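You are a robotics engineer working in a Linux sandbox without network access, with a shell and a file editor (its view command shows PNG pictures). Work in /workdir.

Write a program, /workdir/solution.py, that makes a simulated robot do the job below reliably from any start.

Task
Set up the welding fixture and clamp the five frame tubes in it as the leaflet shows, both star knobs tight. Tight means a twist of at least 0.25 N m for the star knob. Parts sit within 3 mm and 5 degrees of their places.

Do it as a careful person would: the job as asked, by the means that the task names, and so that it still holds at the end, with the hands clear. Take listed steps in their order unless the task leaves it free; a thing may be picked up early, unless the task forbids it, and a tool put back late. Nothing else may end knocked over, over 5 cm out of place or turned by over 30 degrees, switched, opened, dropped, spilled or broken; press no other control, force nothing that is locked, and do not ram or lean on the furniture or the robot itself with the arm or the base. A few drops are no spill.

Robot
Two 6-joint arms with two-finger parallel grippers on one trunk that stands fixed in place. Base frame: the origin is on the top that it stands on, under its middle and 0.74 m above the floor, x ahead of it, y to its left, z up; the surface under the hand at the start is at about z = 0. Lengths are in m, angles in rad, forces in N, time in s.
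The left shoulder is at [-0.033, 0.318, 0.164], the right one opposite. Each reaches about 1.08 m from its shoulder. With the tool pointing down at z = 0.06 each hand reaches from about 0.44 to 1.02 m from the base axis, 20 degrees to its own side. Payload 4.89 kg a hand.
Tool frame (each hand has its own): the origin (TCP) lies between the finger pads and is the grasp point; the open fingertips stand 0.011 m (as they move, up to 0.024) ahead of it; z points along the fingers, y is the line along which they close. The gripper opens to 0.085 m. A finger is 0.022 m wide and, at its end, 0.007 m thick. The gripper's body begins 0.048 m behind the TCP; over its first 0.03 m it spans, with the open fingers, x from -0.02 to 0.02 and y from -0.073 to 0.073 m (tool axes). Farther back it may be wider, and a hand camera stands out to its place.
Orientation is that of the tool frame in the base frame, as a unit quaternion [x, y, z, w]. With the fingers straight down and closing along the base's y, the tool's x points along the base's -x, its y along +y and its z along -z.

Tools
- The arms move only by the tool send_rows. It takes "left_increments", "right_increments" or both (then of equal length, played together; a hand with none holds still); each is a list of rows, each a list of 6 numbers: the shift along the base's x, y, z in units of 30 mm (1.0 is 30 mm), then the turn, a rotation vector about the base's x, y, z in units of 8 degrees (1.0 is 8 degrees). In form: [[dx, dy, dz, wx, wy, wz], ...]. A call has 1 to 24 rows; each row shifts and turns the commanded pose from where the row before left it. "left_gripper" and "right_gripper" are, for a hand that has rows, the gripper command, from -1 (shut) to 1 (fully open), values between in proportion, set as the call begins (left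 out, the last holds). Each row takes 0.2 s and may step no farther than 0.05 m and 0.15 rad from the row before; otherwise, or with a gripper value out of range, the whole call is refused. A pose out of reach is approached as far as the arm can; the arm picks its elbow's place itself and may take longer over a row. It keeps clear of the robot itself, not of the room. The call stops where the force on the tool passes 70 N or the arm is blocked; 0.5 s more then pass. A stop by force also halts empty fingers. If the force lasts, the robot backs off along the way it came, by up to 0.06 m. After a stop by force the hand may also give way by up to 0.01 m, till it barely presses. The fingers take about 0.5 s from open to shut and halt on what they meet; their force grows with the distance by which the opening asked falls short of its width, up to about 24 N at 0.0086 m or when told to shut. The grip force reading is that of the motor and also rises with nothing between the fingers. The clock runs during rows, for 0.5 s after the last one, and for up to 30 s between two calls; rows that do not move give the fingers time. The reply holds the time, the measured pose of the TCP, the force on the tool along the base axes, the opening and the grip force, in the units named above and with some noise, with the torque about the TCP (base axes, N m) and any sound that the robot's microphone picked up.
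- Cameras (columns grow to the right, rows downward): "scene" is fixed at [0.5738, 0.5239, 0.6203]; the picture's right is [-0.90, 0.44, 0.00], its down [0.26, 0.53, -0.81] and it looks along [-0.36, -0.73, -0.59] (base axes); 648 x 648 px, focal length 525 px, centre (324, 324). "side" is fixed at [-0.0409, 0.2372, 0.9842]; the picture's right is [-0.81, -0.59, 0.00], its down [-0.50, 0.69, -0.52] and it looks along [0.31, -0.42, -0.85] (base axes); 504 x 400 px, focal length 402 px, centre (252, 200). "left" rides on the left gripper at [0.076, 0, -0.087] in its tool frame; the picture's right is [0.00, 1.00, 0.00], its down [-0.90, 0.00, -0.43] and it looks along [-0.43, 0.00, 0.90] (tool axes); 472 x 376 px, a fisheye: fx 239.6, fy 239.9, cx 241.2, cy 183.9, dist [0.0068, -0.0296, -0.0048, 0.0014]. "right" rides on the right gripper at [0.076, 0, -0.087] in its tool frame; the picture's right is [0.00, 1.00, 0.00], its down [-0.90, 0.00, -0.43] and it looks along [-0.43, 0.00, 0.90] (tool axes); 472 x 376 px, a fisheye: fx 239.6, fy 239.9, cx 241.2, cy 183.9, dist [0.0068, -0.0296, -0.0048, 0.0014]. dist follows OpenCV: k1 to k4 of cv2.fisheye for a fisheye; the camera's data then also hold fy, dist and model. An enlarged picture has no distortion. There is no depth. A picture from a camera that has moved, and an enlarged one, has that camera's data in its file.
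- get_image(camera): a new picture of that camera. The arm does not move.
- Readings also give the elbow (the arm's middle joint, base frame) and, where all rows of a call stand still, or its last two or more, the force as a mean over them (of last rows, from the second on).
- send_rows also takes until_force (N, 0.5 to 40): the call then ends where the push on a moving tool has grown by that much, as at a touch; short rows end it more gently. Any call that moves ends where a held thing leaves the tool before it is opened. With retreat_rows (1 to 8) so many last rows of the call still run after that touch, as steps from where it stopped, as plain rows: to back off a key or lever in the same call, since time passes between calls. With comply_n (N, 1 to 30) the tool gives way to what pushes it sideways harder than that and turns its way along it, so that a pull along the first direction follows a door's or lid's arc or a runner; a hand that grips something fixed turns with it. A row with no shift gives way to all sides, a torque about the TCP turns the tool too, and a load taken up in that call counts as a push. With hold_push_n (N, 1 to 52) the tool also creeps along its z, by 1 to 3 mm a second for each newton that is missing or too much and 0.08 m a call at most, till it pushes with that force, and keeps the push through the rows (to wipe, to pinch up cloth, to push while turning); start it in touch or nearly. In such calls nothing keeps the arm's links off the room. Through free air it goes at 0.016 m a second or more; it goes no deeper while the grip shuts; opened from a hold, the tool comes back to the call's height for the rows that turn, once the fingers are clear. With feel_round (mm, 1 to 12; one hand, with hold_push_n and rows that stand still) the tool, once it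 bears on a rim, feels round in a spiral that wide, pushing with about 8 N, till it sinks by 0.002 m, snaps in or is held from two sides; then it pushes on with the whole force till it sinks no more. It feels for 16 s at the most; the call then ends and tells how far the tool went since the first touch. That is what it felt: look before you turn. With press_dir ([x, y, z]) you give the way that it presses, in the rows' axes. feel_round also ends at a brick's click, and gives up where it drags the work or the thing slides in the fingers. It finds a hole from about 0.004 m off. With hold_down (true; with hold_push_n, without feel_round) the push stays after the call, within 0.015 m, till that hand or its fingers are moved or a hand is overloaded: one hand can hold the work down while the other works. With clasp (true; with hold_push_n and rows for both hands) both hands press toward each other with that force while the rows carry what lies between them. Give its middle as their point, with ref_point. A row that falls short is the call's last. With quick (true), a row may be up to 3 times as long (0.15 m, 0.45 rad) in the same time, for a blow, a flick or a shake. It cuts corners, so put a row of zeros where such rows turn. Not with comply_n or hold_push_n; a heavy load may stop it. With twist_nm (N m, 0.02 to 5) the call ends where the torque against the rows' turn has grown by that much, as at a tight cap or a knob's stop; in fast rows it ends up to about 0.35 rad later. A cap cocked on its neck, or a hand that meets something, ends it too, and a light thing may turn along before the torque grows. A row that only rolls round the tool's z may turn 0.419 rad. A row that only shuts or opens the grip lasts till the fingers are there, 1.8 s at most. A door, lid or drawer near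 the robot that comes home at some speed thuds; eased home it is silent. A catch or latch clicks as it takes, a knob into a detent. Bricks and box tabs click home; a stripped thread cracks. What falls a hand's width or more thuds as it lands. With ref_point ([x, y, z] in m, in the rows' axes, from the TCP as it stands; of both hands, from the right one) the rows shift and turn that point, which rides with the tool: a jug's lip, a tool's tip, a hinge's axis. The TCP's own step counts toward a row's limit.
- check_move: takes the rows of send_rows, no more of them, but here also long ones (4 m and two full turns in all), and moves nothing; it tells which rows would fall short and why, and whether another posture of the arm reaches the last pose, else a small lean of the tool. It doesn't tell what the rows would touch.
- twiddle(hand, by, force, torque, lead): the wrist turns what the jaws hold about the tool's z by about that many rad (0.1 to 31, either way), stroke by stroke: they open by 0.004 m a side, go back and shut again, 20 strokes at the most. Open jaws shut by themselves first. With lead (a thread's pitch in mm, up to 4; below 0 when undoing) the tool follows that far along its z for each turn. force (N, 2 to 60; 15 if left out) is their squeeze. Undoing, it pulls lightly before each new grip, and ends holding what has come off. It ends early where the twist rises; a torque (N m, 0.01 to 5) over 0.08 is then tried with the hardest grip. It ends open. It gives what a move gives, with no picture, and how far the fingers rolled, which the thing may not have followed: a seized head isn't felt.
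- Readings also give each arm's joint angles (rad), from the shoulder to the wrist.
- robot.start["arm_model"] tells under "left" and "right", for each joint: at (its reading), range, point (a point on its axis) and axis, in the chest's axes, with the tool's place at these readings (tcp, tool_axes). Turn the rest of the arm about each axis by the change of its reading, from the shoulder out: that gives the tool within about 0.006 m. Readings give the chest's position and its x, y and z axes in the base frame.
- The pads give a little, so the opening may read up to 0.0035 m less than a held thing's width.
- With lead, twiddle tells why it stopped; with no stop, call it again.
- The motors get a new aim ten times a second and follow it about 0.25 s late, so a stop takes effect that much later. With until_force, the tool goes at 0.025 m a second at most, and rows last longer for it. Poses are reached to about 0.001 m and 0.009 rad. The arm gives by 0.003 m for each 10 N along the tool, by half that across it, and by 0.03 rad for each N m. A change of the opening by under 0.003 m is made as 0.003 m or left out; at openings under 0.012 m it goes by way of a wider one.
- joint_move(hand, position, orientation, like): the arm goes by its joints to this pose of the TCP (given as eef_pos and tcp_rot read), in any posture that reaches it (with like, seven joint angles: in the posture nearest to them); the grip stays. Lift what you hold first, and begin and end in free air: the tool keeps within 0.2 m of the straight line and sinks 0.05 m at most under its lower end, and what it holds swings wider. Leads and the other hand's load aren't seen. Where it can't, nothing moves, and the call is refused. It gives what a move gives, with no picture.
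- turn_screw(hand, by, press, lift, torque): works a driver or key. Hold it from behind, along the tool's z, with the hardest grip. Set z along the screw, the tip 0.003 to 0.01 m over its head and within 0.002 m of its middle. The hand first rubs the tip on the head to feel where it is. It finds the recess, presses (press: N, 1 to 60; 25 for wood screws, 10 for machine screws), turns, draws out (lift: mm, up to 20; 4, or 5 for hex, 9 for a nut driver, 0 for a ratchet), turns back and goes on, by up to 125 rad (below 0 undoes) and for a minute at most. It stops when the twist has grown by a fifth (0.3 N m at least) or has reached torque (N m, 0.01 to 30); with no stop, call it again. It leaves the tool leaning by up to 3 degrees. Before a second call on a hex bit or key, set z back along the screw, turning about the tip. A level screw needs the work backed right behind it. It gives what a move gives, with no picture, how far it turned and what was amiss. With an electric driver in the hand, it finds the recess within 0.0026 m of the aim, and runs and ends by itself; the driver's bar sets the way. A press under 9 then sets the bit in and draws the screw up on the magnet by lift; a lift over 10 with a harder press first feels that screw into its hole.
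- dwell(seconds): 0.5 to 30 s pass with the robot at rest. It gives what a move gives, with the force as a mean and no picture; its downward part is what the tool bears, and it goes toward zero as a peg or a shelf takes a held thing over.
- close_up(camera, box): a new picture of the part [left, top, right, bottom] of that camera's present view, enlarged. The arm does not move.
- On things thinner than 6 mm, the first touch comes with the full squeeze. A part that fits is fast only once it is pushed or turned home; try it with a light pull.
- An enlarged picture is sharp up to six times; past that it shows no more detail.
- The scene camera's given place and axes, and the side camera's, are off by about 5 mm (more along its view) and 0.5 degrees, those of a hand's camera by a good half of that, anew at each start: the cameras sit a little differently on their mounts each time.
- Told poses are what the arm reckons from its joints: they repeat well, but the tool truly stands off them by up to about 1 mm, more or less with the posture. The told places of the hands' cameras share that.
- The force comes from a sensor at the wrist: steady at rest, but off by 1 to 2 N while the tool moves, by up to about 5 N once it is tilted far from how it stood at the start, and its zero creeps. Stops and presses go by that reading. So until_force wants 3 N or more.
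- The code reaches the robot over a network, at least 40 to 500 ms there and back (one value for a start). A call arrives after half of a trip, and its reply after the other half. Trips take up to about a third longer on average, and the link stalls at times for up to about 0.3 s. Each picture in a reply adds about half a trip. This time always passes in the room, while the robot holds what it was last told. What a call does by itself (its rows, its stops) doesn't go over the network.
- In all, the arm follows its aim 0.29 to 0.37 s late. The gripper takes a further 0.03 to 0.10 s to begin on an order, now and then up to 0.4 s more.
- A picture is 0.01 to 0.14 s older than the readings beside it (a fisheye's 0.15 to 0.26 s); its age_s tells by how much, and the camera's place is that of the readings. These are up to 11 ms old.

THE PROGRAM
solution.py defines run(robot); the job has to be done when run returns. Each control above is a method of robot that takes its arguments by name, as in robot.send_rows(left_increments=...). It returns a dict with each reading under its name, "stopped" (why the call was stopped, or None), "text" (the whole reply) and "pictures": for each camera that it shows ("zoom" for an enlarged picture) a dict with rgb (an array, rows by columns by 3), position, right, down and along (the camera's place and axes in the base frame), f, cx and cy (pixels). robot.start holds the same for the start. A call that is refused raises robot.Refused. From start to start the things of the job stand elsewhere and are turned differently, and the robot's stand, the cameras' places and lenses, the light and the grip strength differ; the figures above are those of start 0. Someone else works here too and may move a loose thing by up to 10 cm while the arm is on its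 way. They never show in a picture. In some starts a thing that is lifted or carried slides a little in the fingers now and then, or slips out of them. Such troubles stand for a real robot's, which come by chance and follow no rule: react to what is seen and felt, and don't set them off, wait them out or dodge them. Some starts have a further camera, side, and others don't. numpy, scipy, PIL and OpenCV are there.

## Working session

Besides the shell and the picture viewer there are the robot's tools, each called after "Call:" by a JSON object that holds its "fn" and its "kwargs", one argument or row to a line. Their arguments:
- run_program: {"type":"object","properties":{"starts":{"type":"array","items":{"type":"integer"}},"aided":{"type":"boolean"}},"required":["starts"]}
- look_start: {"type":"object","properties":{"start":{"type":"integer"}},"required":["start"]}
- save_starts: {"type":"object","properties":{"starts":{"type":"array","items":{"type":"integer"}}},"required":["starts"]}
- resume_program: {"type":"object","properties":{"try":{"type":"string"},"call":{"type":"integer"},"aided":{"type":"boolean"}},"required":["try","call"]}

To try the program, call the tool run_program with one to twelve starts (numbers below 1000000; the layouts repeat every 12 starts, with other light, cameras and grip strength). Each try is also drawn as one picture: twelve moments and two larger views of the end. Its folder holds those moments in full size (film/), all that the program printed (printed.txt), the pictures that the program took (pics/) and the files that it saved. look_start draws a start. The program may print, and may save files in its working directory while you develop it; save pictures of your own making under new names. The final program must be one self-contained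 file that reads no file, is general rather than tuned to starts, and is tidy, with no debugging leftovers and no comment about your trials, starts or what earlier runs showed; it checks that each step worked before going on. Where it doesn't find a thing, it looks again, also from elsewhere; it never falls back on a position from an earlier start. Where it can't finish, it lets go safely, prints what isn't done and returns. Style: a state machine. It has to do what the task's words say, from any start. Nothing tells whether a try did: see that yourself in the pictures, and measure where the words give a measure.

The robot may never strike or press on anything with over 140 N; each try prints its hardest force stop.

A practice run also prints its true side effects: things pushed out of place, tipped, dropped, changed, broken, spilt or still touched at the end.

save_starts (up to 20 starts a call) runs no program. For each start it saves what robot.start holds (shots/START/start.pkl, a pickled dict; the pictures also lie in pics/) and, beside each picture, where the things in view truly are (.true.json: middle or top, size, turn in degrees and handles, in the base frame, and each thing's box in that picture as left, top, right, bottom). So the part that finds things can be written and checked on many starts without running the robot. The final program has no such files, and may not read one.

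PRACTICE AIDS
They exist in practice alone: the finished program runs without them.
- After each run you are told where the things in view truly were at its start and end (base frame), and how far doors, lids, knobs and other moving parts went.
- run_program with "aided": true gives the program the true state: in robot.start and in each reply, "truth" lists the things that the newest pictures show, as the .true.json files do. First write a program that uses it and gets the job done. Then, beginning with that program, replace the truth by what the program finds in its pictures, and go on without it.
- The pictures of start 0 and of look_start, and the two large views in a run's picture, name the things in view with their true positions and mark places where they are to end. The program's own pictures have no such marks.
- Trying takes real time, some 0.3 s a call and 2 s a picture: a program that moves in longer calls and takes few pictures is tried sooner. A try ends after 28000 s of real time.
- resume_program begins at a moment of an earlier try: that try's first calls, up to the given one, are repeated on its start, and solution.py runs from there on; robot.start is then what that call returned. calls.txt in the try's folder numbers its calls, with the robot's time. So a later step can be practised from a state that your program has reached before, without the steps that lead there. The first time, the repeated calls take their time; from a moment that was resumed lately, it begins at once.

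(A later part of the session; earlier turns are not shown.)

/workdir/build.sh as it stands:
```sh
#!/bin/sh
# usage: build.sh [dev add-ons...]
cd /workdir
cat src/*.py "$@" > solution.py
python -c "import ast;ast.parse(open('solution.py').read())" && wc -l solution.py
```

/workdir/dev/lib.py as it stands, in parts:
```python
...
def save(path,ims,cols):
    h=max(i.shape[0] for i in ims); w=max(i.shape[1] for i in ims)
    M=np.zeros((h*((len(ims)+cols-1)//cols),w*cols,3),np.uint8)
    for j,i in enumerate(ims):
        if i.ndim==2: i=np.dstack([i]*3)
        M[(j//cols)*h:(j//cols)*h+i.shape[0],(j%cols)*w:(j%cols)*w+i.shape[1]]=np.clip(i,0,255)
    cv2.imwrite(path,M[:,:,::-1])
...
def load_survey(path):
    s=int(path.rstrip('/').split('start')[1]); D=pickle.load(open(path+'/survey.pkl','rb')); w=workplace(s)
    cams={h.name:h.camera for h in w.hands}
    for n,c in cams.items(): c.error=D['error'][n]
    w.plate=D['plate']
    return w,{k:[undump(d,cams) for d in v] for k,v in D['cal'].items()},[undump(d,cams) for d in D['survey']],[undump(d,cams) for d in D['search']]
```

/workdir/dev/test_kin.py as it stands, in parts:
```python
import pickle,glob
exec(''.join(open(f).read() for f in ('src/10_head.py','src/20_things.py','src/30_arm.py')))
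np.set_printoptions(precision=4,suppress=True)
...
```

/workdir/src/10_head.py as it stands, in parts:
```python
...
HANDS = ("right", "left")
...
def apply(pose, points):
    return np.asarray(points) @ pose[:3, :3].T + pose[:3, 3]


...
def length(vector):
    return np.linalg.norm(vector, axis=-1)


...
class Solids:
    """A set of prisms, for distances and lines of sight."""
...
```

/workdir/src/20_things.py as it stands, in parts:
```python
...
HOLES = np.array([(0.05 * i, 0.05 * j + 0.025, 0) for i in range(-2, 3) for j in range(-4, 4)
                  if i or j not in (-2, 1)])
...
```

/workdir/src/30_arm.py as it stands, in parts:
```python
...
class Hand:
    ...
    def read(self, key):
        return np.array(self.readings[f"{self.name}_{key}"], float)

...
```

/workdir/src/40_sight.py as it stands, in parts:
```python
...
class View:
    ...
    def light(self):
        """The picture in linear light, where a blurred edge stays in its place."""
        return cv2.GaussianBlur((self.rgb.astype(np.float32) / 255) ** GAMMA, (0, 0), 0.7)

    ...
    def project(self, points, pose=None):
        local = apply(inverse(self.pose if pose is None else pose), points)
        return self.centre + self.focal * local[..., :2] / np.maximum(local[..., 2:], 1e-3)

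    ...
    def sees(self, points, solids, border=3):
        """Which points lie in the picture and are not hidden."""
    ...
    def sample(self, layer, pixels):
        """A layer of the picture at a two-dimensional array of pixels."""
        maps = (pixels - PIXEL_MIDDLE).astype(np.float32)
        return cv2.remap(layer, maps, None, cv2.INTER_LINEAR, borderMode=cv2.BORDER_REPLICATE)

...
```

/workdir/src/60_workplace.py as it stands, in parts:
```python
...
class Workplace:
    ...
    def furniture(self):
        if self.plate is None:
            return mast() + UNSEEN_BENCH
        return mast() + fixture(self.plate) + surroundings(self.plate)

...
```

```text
truly, at the end (base frame, m): corner block middle [0.377, -0.155, 0.022], turned -90.0 degrees; corner block middle [0.59, -0.206, 0.019], turned -109.0 degrees; corner block middle [0.506, -0.06, 0.019], turned -139.0 degrees; corner block middle [0.482, -0.26, 0.022], turned -90.0 degrees; stop pin middle [0.176, -0.127, 0.026], turned 173.0 degrees; stop pin middle [0.344, -0.322, 0.026], turned -16.0 degrees; stop pin middle [0.173, -0.568, 0.026], turned 136.0 degrees; stop pin middle [0.155, -0.496, 0.026], turned 161.0 degrees; long tube middle [0.224, -0.315, 0.013], turned -89.0 degrees; long tube middle [0.135, -0.799, 0.013], turned 9.0 degrees; short tube middle [0.476, -1.057, 0.013], turned 13.0 degrees; short tube middle [0.376, -0.813, 0.013], turned -37.0 degrees; short tube middle [0.335, -0.967, 0.013], turned 171.0 degrees; clamp bar middle [0.46, -0.88, 0.005], turned -90.0 degrees; thick washer middle [0.222, -0.874, 0.004], turned 66.0 degrees; clamp bar middle [0.593, -0.915, 0.005], turned -71.0 degrees
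plate -0.45 0.9770738 [ 0.405 -0.538  0.04 ] 9.1
[np.float64(-1.4), np.float64(-0.7)]
right [-0.0008  0.0018  0.0069  0.0022  0.0004 -0.0016] [ 4.045e-01 -5.402e-01  4.000e-02  4.000e-04  2.000e-04 -3.000e-04] 0.00015106299636761977 34.4
left [-0.0006  0.0018  0.0002  0.0011 -0.0031 -0.0023] [ 4.056e-01 -5.383e-01  3.930e-02  1.200e-03  1.000e-04  2.400e-03] 0.00010660140370098294 69.5
Traceback (most recent call last):
  File "solution.py", line 1053, in run
    v=w.look(pts,0.36,margin=0.08)
  File "solution.py", line 1013, in look
    options = [(*self.viewpoint(h, points, distance, **wish), h) for h in ([hand] if hand else self.hands)]
                 ~~~~~~~~~~~~~~^^^^^^^^^^^^^^^^^^^^^^^^^^^^^
  File "solution.py", line 998, in viewpoint
    allowed[allowed] = Space(hand.arm, solids, hand_balls(FULL_OPENING)).slack(q[allowed]) > 0
                       ~~~~~~~~~~~~~~~~~~~~~~~~~~~~~~~~~~~~~~~~~~~~~~~~~~~~~~~^^^^^^^^^^^^
  File "solution.py", line 546, in slack
    tool, links = self.arm.clearance(q, self.carried, self.solids)
                  ~~~~~~~~~~~~~~~~~~^^^^^^^^^^^^^^^^^^^^^^^^^^^^^^
  File "solution.py", line 508, in clearance
    gaps = np.minimum(solids.distance(middles), middles[..., 2]) - radii
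                      ~~~~~~~~~~~~~~~^^^^^^^^^
  File "solution.py", line 154, in distance
    for k in np.flatnonzero(np.all((low < flat.max(0)) & (high > flat.min(0)), axis=1)):
                                          ~~~~~~~~^^^
ValueError: zero-size array to reduction operation maximum which has no identity

start 8: the program crashed; ended at 158 s after 89 calls; force stops 0; side effects: none; picture: runs/011_start8/film.png
truly, at the start (base frame, m): corner block middle [0.377, -0.055, 0.022], turned -90.0 degrees; corner block middle [0.377, -0.16, 0.022], turned -90.0 degrees; corner block middle [0.594, -0.159, 0.019], turned -131.0 degrees; corner block middle [0.482, -0.16, 0.022], turned -90.0 degrees; stop pin middle [0.143, -0.049, 0.026], turned -5.0 degrees; stop pin middle [0.488, -0.227, 0.026], turned -83.0 degrees; stop pin middle [0.326, 0.04, 0.026], turned 112.0 degrees; stop pin middle [0.579, 0.006, 0.012], turned -86.0 degrees; long tube middle [0.233, -0.234, 0.013], turned -88.0 degrees; long tube middle [0.234, -0.609, 0.013], turned -89.0 degrees; short tube middle [0.353, -0.748, 0.013], turned -72.0 degrees; short tube middle [0.141, -0.576, 0.013], turned 41.0 degrees; short tube middle [0.138, -0.761, 0.013], turned 0.0 degrees; clamp bar middle [0.515, -0.774, 0.005], turned -79.0 degrees; thick washer middle [0.072, -0.662, 0.004], turned -151.0 degrees; clamp bar middle [0.639, -0.798, 0.005], turned 69.0 degrees
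truly, at the end (base frame, m): corner block middle [0.377, -0.055, 0.022], turned -90.0 degrees; corner block middle [0.377, -0.16, 0.022], turned -90.0 degrees; corner block middle [0.594, -0.159, 0.019], turned -131.0 degrees; corner block middle [0.482, -0.16, 0.022], turned -90.0 degrees; stop pin middle [0.143, -0.049, 0.026], turned -5.0 degrees; stop pin middle [0.488, -0.227, 0.026], turned -83.0 degrees; stop pin middle [0.326, 0.04, 0.026], turned 112.0 degrees; stop pin middle [0.579, 0.006, 0.012], turned -86.0 degrees; long tube middle [0.233, -0.234, 0.013], turned -88.0 degrees; long tube middle [0.234, -0.609, 0.013], turned -89.0 degrees; short tube middle [0.353, -0.748, 0.013], turned -72.0 degrees; short tube middle [0.141, -0.576, 0.013], turned 41.0 degrees; short tube middle [0.138, -0.761, 0.013], turned 0.0 degrees; clamp bar middle [0.515, -0.774, 0.005], turned -79.0 degrees; thick washer middle [0.072, -0.662, 0.004], turned -151.0 degrees; clamp bar middle [0.639, -0.798, 0.005], turned 69.0 degrees
plate -0.45 0.97442114 [ 0.403 -0.439  0.04 ] 11.4
[np.float64(-1.4), np.float64(-0.7)]
right [-0.0014  0.0009 -0.0044 -0.0027  0.0013  0.0011] [ 0.4048 -0.4392  0.0395  0.0007  0.0011  0.0006] 0.0001309834284876431 37.4
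left [ 0.0027 -0.0001  0.0002  0.0081  0.0018 -0.0044] [ 4.055e-01 -4.401e-01  3.940e-02  1.000e-04  9.000e-04  6.000e-04] 0.0001350803439977991 71.2
Traceback (most recent call last):
  File "solution.py", line 1053, in run
    v=w.look(pts,0.36,margin=0.08)
  File "solution.py", line 1013, in look
    options = [(*self.viewpoint(h, points, distance, **wish), h) for h in ([hand] if hand else self.hands)]
                 ~~~~~~~~~~~~~~^^^^^^^^^^^^^^^^^^^^^^^^^^^^^
  File "solution.py", line 998, in viewpoint
    allowed[allowed] = Space(hand.arm, solids, hand_balls(FULL_OPENING)).slack(q[allowed]) > 0
                       ~~~~~~~~~~~~~~~~~~~~~~~~~~~~~~~~~~~~~~~~~~~~~~~~~~~~~~~^^^^^^^^^^^^
  File "solution.py", line 546, in slack
    tool, links = self.arm.clearance(q, self.carried, self.solids)
                  ~~~~~~~~~~~~~~~~~~^^^^^^^^^^^^^^^^^^^^^^^^^^^^^^
  File "solution.py", line 508, in clearance
    gaps = np.minimum(solids.distance(middles), middles[..., 2]) - radii
                      ~~~~~~~~~~~~~~~^^^^^^^^^
  File "solution.py", line 154, in distance
    for k in np.flatnonzero(np.all((low < flat.max(0)) & (high > flat.min(0)), axis=1)):
                                          ~~~~~~~~^^^
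ValueError: zero-size array to reduction operation maximum which has no identity

start 9: the program crashed; ended at 164 s after 74 calls; force stops 0; side effects: none; picture: runs/011_start9/film.png
truly, at the start (base frame, m): corner block middle [0.582, -0.164, 0.019], turned -144.0 degrees; corner block middle [0.377, -0.26, 0.022], turned -90.0 degrees; corner block middle [0.482, -0.155, 0.022], turned -90.0 degrees; corner block middle [0.087, -0.259, 0.019], turned -142.0 degrees; stop pin middle [0.182, -0.235, 0.026], turned -114.0 degrees; stop pin middle [0.548, -0.259, 0.026], turned -56.0 degrees; stop pin middle [0.221, -0.071, 0.026], turned 149.0 degrees; stop pin middle [0.177, -0.467, 0.026], turned -130.0 degrees; long tube middle [0.24, -0.359, 0.013], turned -87.0 degrees; long tube middle [0.107, -0.712, 0.013], turned -66.0 degrees; short tube middle [0.251, -0.757, 0.013], turned -53.0 degrees; short tube middle [0.34, -0.845, 0.013], turned -95.0 degrees; short tube middle [0.389, -0.892, 0.013], turned -92.0 degrees; clamp bar middle [0.48, -1.019, 0.005], turned -65.0 degrees; thick washer middle [0.238, -0.985, 0.004], turned 35.0 degrees; clamp bar middle [0.633, -0.922, 0.005], turned 88.0 degrees
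truly, at the end (base frame, m): corner block middle [0.582, -0.164, 0.019], turned -144.0 degrees; corner block middle [0.377, -0.26, 0.022], turned -90.0 degrees; corner block middle [0.482, -0.155, 0.022], turned -90.0 degrees; corner block middle [0.087, -0.259, 0.019], turned -142.0 degrees; stop pin middle [0.182, -0.235, 0.026], turned -114.0 degrees; stop pin middle [0.548, -0.259, 0.026], turned -56.0 degrees; stop pin middle [0.221, -0.071, 0.026], turned 149.0 degrees; stop pin middle [0.177, -0.467, 0.026], turned -130.0 degrees; long tube middle [0.24, -0.359, 0.013], turned -87.0 degrees; long tube middle [0.107, -0.712, 0.013], turned -66.0 degrees; short tube middle [0.251, -0.757, 0.013], turned -53.0 degrees; short tube middle [0.34, -0.845, 0.013], turned -95.0 degrees; short tube middle [0.389, -0.892, 0.013], turned -92.0 degrees; clamp bar middle [0.48, -1.019, 0.005], turned -65.0 degrees; thick washer middle [0.238, -0.985, 0.004], turned 35.0 degrees; clamp bar middle [0.633, -0.922, 0.005], turned 88.0 degrees
plate -0.45 0.9732548 [ 0.408 -0.542  0.04 ] 10.6
[np.float64(-1.4), np.float64(-0.7)]
right [-0.0008  0.0007  0.0011  0.0001  0.003   0.0041] [ 4.055e-01 -5.402e-01  3.960e-02 -1.900e-03 -2.000e-04 -1.000e-04] 0.00011909125492408304 41.5
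left [-0.0001 -0.0012  0.0006  0.0022  0.0049 -0.0031] [ 0.404  -0.5411  0.0389 -0.0006  0.0007 -0.0008] 0.0001672620948571011 79.0
Traceback (most recent call last):
  File "solution.py", line 1053, in run
    v=w.look(pts,0.36,margin=0.08)
  File "solution.py", line 1013, in look
    options = [(*self.viewpoint(h, points, distance, **wish), h) for h in ([hand] if hand else self.hands)]
                 ~~~~~~~~~~~~~~^^^^^^^^^^^^^^^^^^^^^^^^^^^^^
  File "solution.py", line 998, in viewpoint
    allowed[allowed] = Space(hand.arm, solids, hand_balls(FULL_OPENING)).slack(q[allowed]) > 0
                       ~~~~~~~~~~~~~~~~~~~~~~~~~~~~~~~~~~~~~~~~~~~~~~~~~~~~~~~^^^^^^^^^^^^
  File "solution.py", line 546, in slack
    tool, links = self.arm.clearance(q, self.carried, self.solids)
                  ~~~~~~~~~~~~~~~~~~^^^^^^^^^^^^^^^^^^^^^^^^^^^^^^
  File "solution.py", line 508, in clearance
    gaps = np.minimum(solids.distance(middles), middles[..., 2]) - radii
                      ~~~~~~~~~~~~~~~^^^^^^^^^
  File "solution.py", line 154, in distance
    for k in np.flatnonzero(np.all((low < flat.max(0)) & (high > flat.min(0)), axis=1)):
                                          ~~~~~~~~^^^
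ValueError: zero-size array to reduction operation maximum which has no identity

start 10: the program crashed; ended at 162 s after 88 calls; force stops 0; side effects: none; picture: runs/011_start10/film.png
truly, at the start (base frame, m): corner block middle [0.107, -0.078, 0.019], turned 47.0 degrees; corner block middle [0.377, -0.16, 0.022], turned -90.0 degrees; corner block middle [0.67, -0.145, 0.019], turned 75.0 degrees; corner block middle [0.662, -0.018, 0.019], turned -179.0 degrees; stop pin middle [0.232, -0.046, 0.026], turned 39.0 degrees; stop pin middle [0.186, 0.006, 0.026], turned -58.0 degrees; stop pin middle [0.18, -0.307, 0.026], turned -26.0 degrees; stop pin middle [0.178, -0.507, 0.026], turned -174.0 degrees; long tube middle [0.231, -0.258, 0.013], turned -90.0 degrees; long tube middle [0.231, -0.622, 0.013], turned -90.0 degrees; short tube middle [0.145, -0.634, 0.013], turned 50.0 degrees; short tube middle [0.301, -0.748, 0.013], turned 78.0 degrees; short tube middle [0.16, -0.93, 0.013], turned -169.0 degrees; clamp bar middle [0.458, -0.78, 0.005], turned 91.0 degrees; thick washer middle [0.391, -0.8, 0.004], turned 85.0 degrees; clamp bar middle [0.582, -0.809, 0.005], turned 42.0 degrees
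truly, at the end (base frame, m): corner block middle [0.107, -0.078, 0.019], turned 47.0 degrees; corner block middle [0.377, -0.16, 0.022], turned -90.0 degrees; corner block middle [0.67, -0.145, 0.019], turned 75.0 degrees; corner block middle [0.662, -0.018, 0.019], turned -179.0 degrees; stop pin middle [0.232, -0.046, 0.026], turned 39.0 degrees; stop pin middle [0.186, 0.006, 0.026], turned -58.0 degrees; stop pin middle [0.18, -0.307, 0.026], turned -26.0 degrees; stop pin middle [0.178, -0.507, 0.026], turned -174.0 degrees; long tube middle [0.231, -0.258, 0.013], turned -90.0 degrees; long tube middle [0.231, -0.622, 0.013], turned -90.0 degrees; short tube middle [0.145, -0.634, 0.013], turned 50.0 degrees; short tube middle [0.301, -0.748, 0.013], turned 78.0 degrees; short tube middle [0.16, -0.93, 0.013], turned -169.0 degrees; clamp bar middle [0.458, -0.78, 0.005], turned 91.0 degrees; thick washer middle [0.391, -0.8, 0.004], turned 85.0 degrees; clamp bar middle [0.582, -0.809, 0.005], turned 42.0 degrees
plate -0.45 0.9744883 [ 0.405 -0.438  0.04 ] 7.8
[np.float64(-1.4), np.float64(-0.7)]
right [-0.0022  0.0041 -0.0007  0.0035  0.0001  0.0035] [ 0.4056 -0.4393  0.0397 -0.0007 -0.0013  0.0011] 0.0001456935104490929 33.2
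left [-0.0021 -0.0032  0.0017  0.0031  0.0044 -0.0016] [ 4.060e-01 -4.405e-01  3.880e-02  7.000e-04 -3.000e-03  2.000e-04] 0.0001709174106623083 68.4
Traceback (most recent call last):
  File "solution.py", line 1053, in run
    v=w.look(pts,0.36,margin=0.08)
  File "solution.py", line 1013, in look
    options = [(*self.viewpoint(h, points, distance, **wish), h) for h in ([hand] if hand else self.hands)]
                 ~~~~~~~~~~~~~~^^^^^^^^^^^^^^^^^^^^^^^^^^^^^
  File "solution.py", line 998, in viewpoint
    allowed[allowed] = Space(hand.arm, solids, hand_balls(FULL_OPENING)).slack(q[allowed]) > 0
                       ~~~~~~~~~~~~~~~~~~~~~~~~~~~~~~~~~~~~~~~~~~~~~~~~~~~~~~~^^^^^^^^^^^^
  File "solution.py", line 546, in slack
    tool, links = self.arm.clearance(q, self.carried, self.solids)
                  ~~~~~~~~~~~~~~~~~~^^^^^^^^^^^^^^^^^^^^^^^^^^^^^^
  File "solution.py", line 508, in clearance
    gaps = np.minimum(solids.distance(middles), middles[..., 2]) - radii
                      ~~~~~~~~~~~~~~~^^^^^^^^^
  File "solution.py", line 154, in distance
    for k in np.flatnonzero(np.all((low < flat.max(0)) & (high > flat.min(0)), axis=1)):
                                          ~~~~~~~~^^^
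ValueError: zero-size array to reduction operation maximum which has no identity

start 11: the program ran to its end; ended at 215 s after 98 calls; force stops 0; side effects: none; picture: runs/011_start11/film.png
truly, at the start (base frame, m): corner block middle [0.571, 0.236, 0.019], turned 90.0 degrees; corner block middle [0.377, 0.24, 0.022], turned -90.0 degrees; corner block middle [0.523, 0.4, 0.022], turned 165.0 degrees; corner block middle [0.482, 0.24, 0.022], turned -90.0 degrees; stop pin middle [0.172, 0.174, 0.026], turned -101.0 degrees; stop pin middle [0.225, 0.422, 0.026], turned -160.0 degrees; stop pin middle [0.167, -0.086, 0.026], turned 137.0 degrees; stop pin middle [0.312, 0.441, 0.026], turned -149.0 degrees; long tube middle [0.235, 0.163, 0.013], turned -86.0 degrees; long tube middle [0.231, -0.222, 0.013], turned -90.0 degrees; short tube middle [0.277, -0.299, 0.013], turned -79.0 degrees; short tube middle [0.108, -0.177, 0.013], turned 104.0 degrees; short tube middle [0.55, -0.288, 0.013], turned -10.0 degrees; clamp bar middle [0.444, -0.394, 0.005], turned -95.0 degrees; thick washer middle [0.148, -0.304, 0.004], turned 137.0 degrees; clamp bar middle [0.6, -0.412, 0.005], turned -45.0 degrees
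truly, at the end (base frame, m): corner block middle [0.571, 0.236, 0.019], turned 90.0 degrees; corner block middle [0.377, 0.24, 0.022], turned -90.0 degrees; corner block middle [0.523, 0.4, 0.022], turned 165.0 degrees; corner block middle [0.482, 0.24, 0.022], turned -90.0 degrees; stop pin middle [0.172, 0.174, 0.026], turned -101.0 degrees; stop pin middle [0.225, 0.422, 0.026], turned -160.0 degrees; stop pin middle [0.167, -0.086, 0.026], turned 137.0 degrees; stop pin middle [0.312, 0.441, 0.026], turned -149.0 degrees; long tube middle [0.235, 0.163, 0.013], turned -86.0 degrees; long tube middle [0.231, -0.222, 0.013], turned -90.0 degrees; short tube middle [0.277, -0.299, 0.013], turned -79.0 degrees; short tube middle [0.108, -0.177, 0.013], turned 104.0 degrees; short tube middle [0.55, -0.288, 0.013], turned -10.0 degrees; clamp bar middle [0.444, -0.394, 0.005], turned -95.0 degrees; thick washer middle [0.148, -0.304, 0.004], turned 137.0 degrees; clamp bar middle [0.6, -0.412, 0.005], turned -45.0 degrees
plate -0.45 0.49874467 [ 0.406 -0.235  0.04 ] 7.6
plate -0.15 0.97868174 [ 0.406 -0.038  0.04 ] 13.1
[np.float64(-1.4), np.float64(-1.4)]
right [-0.0011  0.0004 -0.0012 -0.0014 -0.0026  0.0015] [ 4.05e-01 -4.09e-02  3.98e-02  1.00e-04  1.00e-03  0.00e+00] 0.00015507367102207329 47.4
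left [-0.001  -0.0012 -0.009  -0.0013 -0.0039 -0.0012] [ 0.4035 -0.0402  0.0388  0.0008  0.     -0.0026] 0.00013998455163741208 86.6
16 160.59842991828918 clock 214.5
```

```bash
cd /workdir && python - <<'E'
p='src/10_head.py'; s=open(p).read()
s=s.replace("np.all((low < flat.max(0)) & (high > flat.min(0)), axis=1)","np.all((low < flat.max(0, initial=-9)) & (high > flat.min(0, initial=9)), axis=1)")
open(p,'w').write(s)
E
cat > /tmp/a.py <<'E'
exec(open('dev/lib.py').read())
for s in (0,2,3,5,11):
  w,cal,sur,sea=load_survey(f'runs/011_start{s}')
  for a,b in (sea[-4:-2],sea[-2:]):
    # compare the same spot in a wide and a narrow zoom
    u,v=np.meshgrid(np.arange(60,412)+.5,np.arange(60,412)+.5); uv=np.dstack([u,v])
    ua=(uv-b.centre)/b.focal*a.focal+a.centre
    A=a.sample(a.light[...,1],ua); B=cv2.GaussianBlur(b.light[...,1],(0,0),2)[60:412,60:412]
    M=np.eye(2,3,dtype=np.float32); _,M=cv2.findTransformECC(B,A,M,cv2.MOTION_TRANSLATION)
    print(s,a.focal,b.focal,M[:,2]*a.focal/b.focal, np.abs(a.told-b.told).max())
E
python /tmp/a.py
cat > /tmp/b.py <<'E'
exec(open('dev/lib.py').read())
ims=[]
for s,k in ((0,4),(2,7),(5,11),(11,12)):
  w,cal,sur,sea=load_survey(f'runs/011_start{s}')
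  v=sur[k]; L=v.logs
  ims+=[v.rgb,(L[...,0]-L[...,1])*200+60,(L[...,1]-L[...,2])*150+60,(L[...,1]-2.5)*80]
save('v/a.png',ims,4)
E
python /tmp/b.py
```

```text
0 358.0 1261.4 [0.2271 0.1232] 5.0131714689857776e-05
0 368.6 1261.4 [0.1955 0.1759] 4.999788449763787e-05
2 358.0 1261.4 [0.2434 0.0944] 0.0
2 356.0 1261.4 [0.2853 0.29  ] 0.0
3 355.8 1254.0 [0.1667 0.034 ] 4.999857534804253e-05
3 356.0 1257.7 [0.235  0.2138] 4.999784648031247e-05
5 356.0 1254.0 [0.1655 0.1121] 4.99982569969748e-05
5 356.0 1261.4 [0.2486 0.3286] 9.999999999998899e-05
11 353.8 1252.1 [0.1364 0.2894] 0.0
11 358.0 1259.6 [0.314  0.1665] 0.0
```

View /workdir/v/a.png

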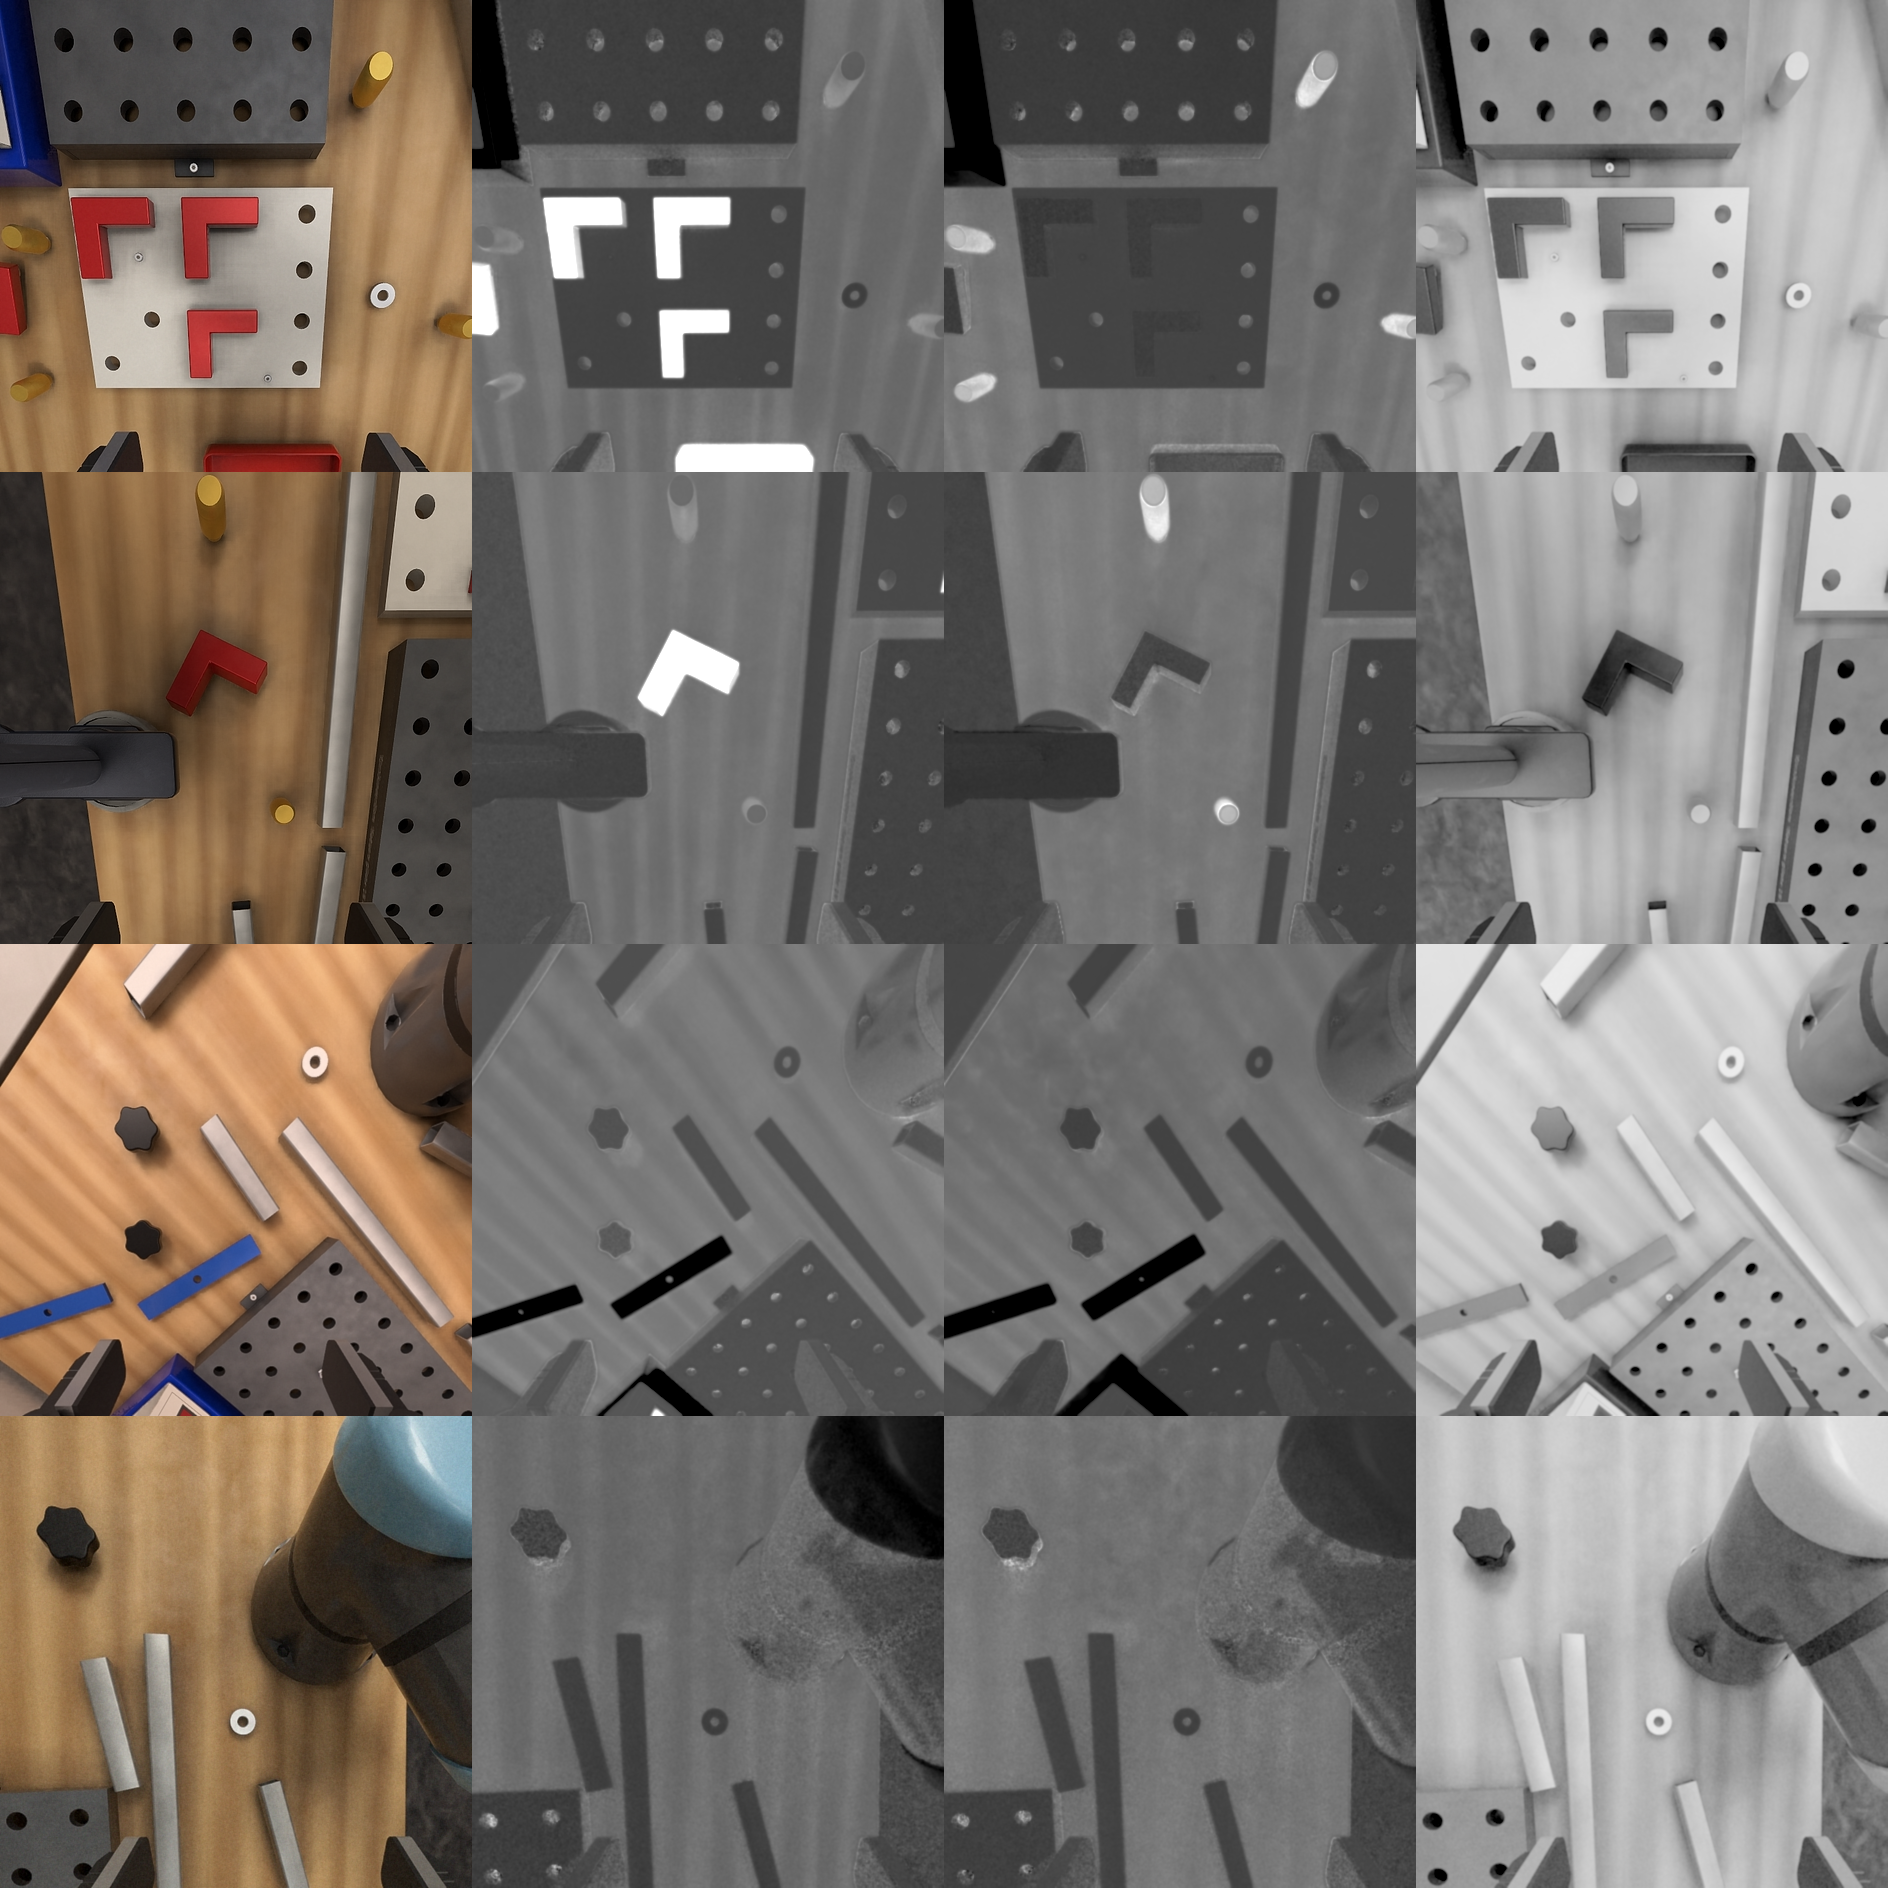

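```bash
cd /workdir && cat >> dev/lib.py <<'E'
def truth(s):
    out=[]
    for f in sorted(glob.glob(f'/workdir/shots/{s%12}/pics/*.true.json')):
        for t in json.load(open(f))['things']:
            if not any(t['name']==o['name'] and length(np.subtract(t['centre'],o['centre']))<0.005 for o in out): out.append(t)
    return out
E
sed -i 's/^for s in (0,2,3,5,11):/for PIXEL_MIDDLE,s in ((0.2,0),(0.2,3),(0.8,0),(0.8,3)):/' /tmp/a.py; python /tmp/a.py
cat > /tmp/b.py <<'E'
exec(open('dev/lib.py').read())
np.set_printoptions(precision=2)
for s in (0,2,3,5,11):
  w,cal,sur,sea=load_survey(f'runs/011_start{s}'); T=truth(s); S=Solids(w.furniture())
  for name in HANDS:
    vs=[v for v in cal[name]+sur if v.camera.name==name]
    def samp(P):
        out=[]
        for v in vs:
            m=v.sees(P,S)
            if m.sum()>0:
                L=np.median(v.sample(v.logs,v.project(P[m])[None])[0],0); out.append((L[0]-L[1],L[1]-L[2],L[1]))
        return np.array(out).reshape(-1,3)
    B=apply(w.plate,[(x,y,-.04) for x in np.arange(-.43,.3,.03) for y in np.arange(-.55,.5,.03)])
    wood=samp(B); pl=samp(apply(w.plate,HOLES*0.8+(0.012,0.012,0)))
    print(s,name,len(T),'wood',np.median(wood,0),wood.std(0),'plate',np.median(pl,0),pl.std(0))
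    W=np.median(wood,0); G=np.median(pl,0)
    for k in ('stop pin','short tube','thick washer','clamp bar'):
        o=np.vstack([samp(np.array([[t['centre'][0]+(0.01 if k in('thick washer','clamp bar') else 0),t['centre'][1],t['foot_top_z'][1]]])) for t in T if t['name']==k])
        if len(o): 
            f=np.c_[(o[:,:2]-G[:2])/(W[:2]-G[:2]),o[:,2]-W[2]]
            print('     ',k,f.min(0),np.median(f,0),f.max(0))
E
python /tmp/b.py
```

```text
0 358.0 1261.4 [-0.0743 -0.1809] 5.0131714689857776e-05
0 368.6 1261.4 [-0.0941 -0.112 ] 4.999788449763787e-05
3 355.8 1254.0 [-0.1355 -0.2722] 4.999857534804253e-05
3 356.0 1257.7 [-0.0751 -0.0871] 4.999784648031247e-05
0 358.0 1261.4 [0.5228 0.4116] 5.0131714689857776e-05
0 368.6 1261.4 [0.4949 0.4833] 4.999788449763787e-05
3 355.8 1254.0 [0.472  0.3257] 4.999857534804253e-05
3 356.0 1257.7 [0.5428 0.5096] 4.999784648031247e-05
0 right 16 wood [0.26 0.28 4.78] [0.02 0.02 0.2 ] plate [ 0.04 -0.03  4.42] [0.   0.   0.06]
      stop pin [0.94 2.58 0.33] [0.94 2.58 0.33] [0.94 2.58 0.33]
      short tube [-0.03 -0.03 -1.64] [0.02 0.04 0.29] [0.61 0.18 0.7 ]
      thick washer [-0.16 -0.04  0.55] [-0.01  0.04  0.58] [0.04 0.1  0.78]
      clamp bar [-2.75 -2.26 -0.65] [-2.19 -2.14 -0.49] [-1.91 -1.92 -0.15]
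0 left 16 wood [0.24 0.33 4.73] [0.03 0.03 0.13] plate [ 0.01 -0.01  4.32] [0.   0.01 0.12]
      stop pin [ 0.47  1.81 -0.22] [0.89 2.35 0.3 ] [1.07 2.62 0.68]
2 right 16 wood [0.22 0.33 4.68] [0.01 0.02 0.31] plate [-0.03  0.    4.33] [0.01 0.01 0.15]
      short tube [0.03 0.05 0.04] [0.06 0.08 0.24] [0.09 0.12 0.44]
      thick washer [ 0.03 -0.01  0.49] [0.09 0.01 0.71] [0.12 0.07 0.86]
      clamp bar [-2.32 -2.04 -0.65] [-2.07 -1.92 -0.37] [-1.43 -1.66  0.13]
2 left 16 wood [0.28 0.4  4.46] [0.03 0.05 0.29] plate [0.04 0.04 4.31] [0.  0.  0.1]
      stop pin [0.17 1.31 0.06] [0.83 2.23 0.53] [1.09 2.75 0.99]
      short tube [0.02 0.03 0.38] [0.04 0.05 0.57] [0.06 0.06 0.62]
3 right 16 wood [0.27 0.37 4.77] [0.02 0.02 0.19] plate [0.04 0.03 4.44] [0.01 0.   0.12]
      short tube [-0.16 -0.05  0.02] [0.02 0.06 0.37] [0.05 0.08 0.79]
      thick washer [0.01 0.03 0.61] [0.01 0.03 0.61] [0.01 0.03 0.61]
      clamp bar [-2.49 -2.02 -1.07] [-1.99 -1.82 -0.39] [ 0.38  0.29 -0.13]
3 left 16 wood [0.31 0.4  4.74] [0.03 0.02 0.2 ] plate [0.06 0.04 4.47] [0.   0.   0.13]
      stop pin [0.37 2.03 0.16] [0.81 2.18 0.43] [0.93 2.34 0.66]
      short tube [0.03 0.04 0.32] [0.03 0.04 0.32] [0.03 0.04 0.32]
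      thick washer [-0.26 -0.1   0.81] [-0.26 -0.1   0.81] [-0.25 -0.1   0.81]
5 right 16 wood [0.32 0.35 4.94] [0.02 0.02 0.2 ] plate [0.1  0.03 4.54] [0.01 0.   0.11]
      stop pin [0.98 2.57 0.07] [0.98 2.57 0.07] [0.98 2.57 0.07]
      short tube [-0.02  0.04  0.12] [0.   0.06 0.32] [0.03 0.09 0.46]
      thick washer [-0.02  0.06  0.37] [-0.02  0.07  0.46] [0.   0.09 0.51]
      clamp bar [-3.08 -2.11 -0.59] [-2.49 -1.98 -0.45] [-2.25 -1.87 -0.31]
5 left 16 wood [0.21 0.31 4.91] [0.07 0.07 0.2 ] plate [-0.02 -0.03  4.69] [0.   0.   0.17]
      stop pin [0.07 1.48 0.04] [0.75 2.13 0.44] [1.   2.49 0.65]
      short tube [ 0.04  0.07 -0.13] [0.04 0.07 0.19] [0.05 0.07 0.5 ]
11 right 16 wood [0.25 0.37 4.8 ] [0.01 0.03 0.33] plate [0.01 0.03 4.43] [0.01 0.02 0.2 ]
      short tube [-0.04 -0.01 -0.11] [-0.    0.04  0.22] [0.06 0.07 0.38]
      thick washer [ 0.01 -0.03 -0.18] [0.05 0.01 0.21] [0.09 0.04 0.59]
      clamp bar [-2.38 -2.03 -1.11] [-2.15 -1.9  -0.42] [ 0.29 -0.2  -0.14]
11 left 16 wood [0.27 0.4  4.72] [0.03 0.03 0.31] plate [0.04 0.05 4.43] [0.01 0.01 0.11]
      stop pin [ 0.13  0.56 -0.23] [0.76 2.16 0.42] [0.96 2.4  0.77]
      short tube [-0.03  0.04  0.02] [0.07 0.09 0.16] [0.11 0.1  0.58]
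      thick washer [ 0.04  0.06 -0.71] [0.16 0.1  0.21] [0.29 0.2  0.68]
```

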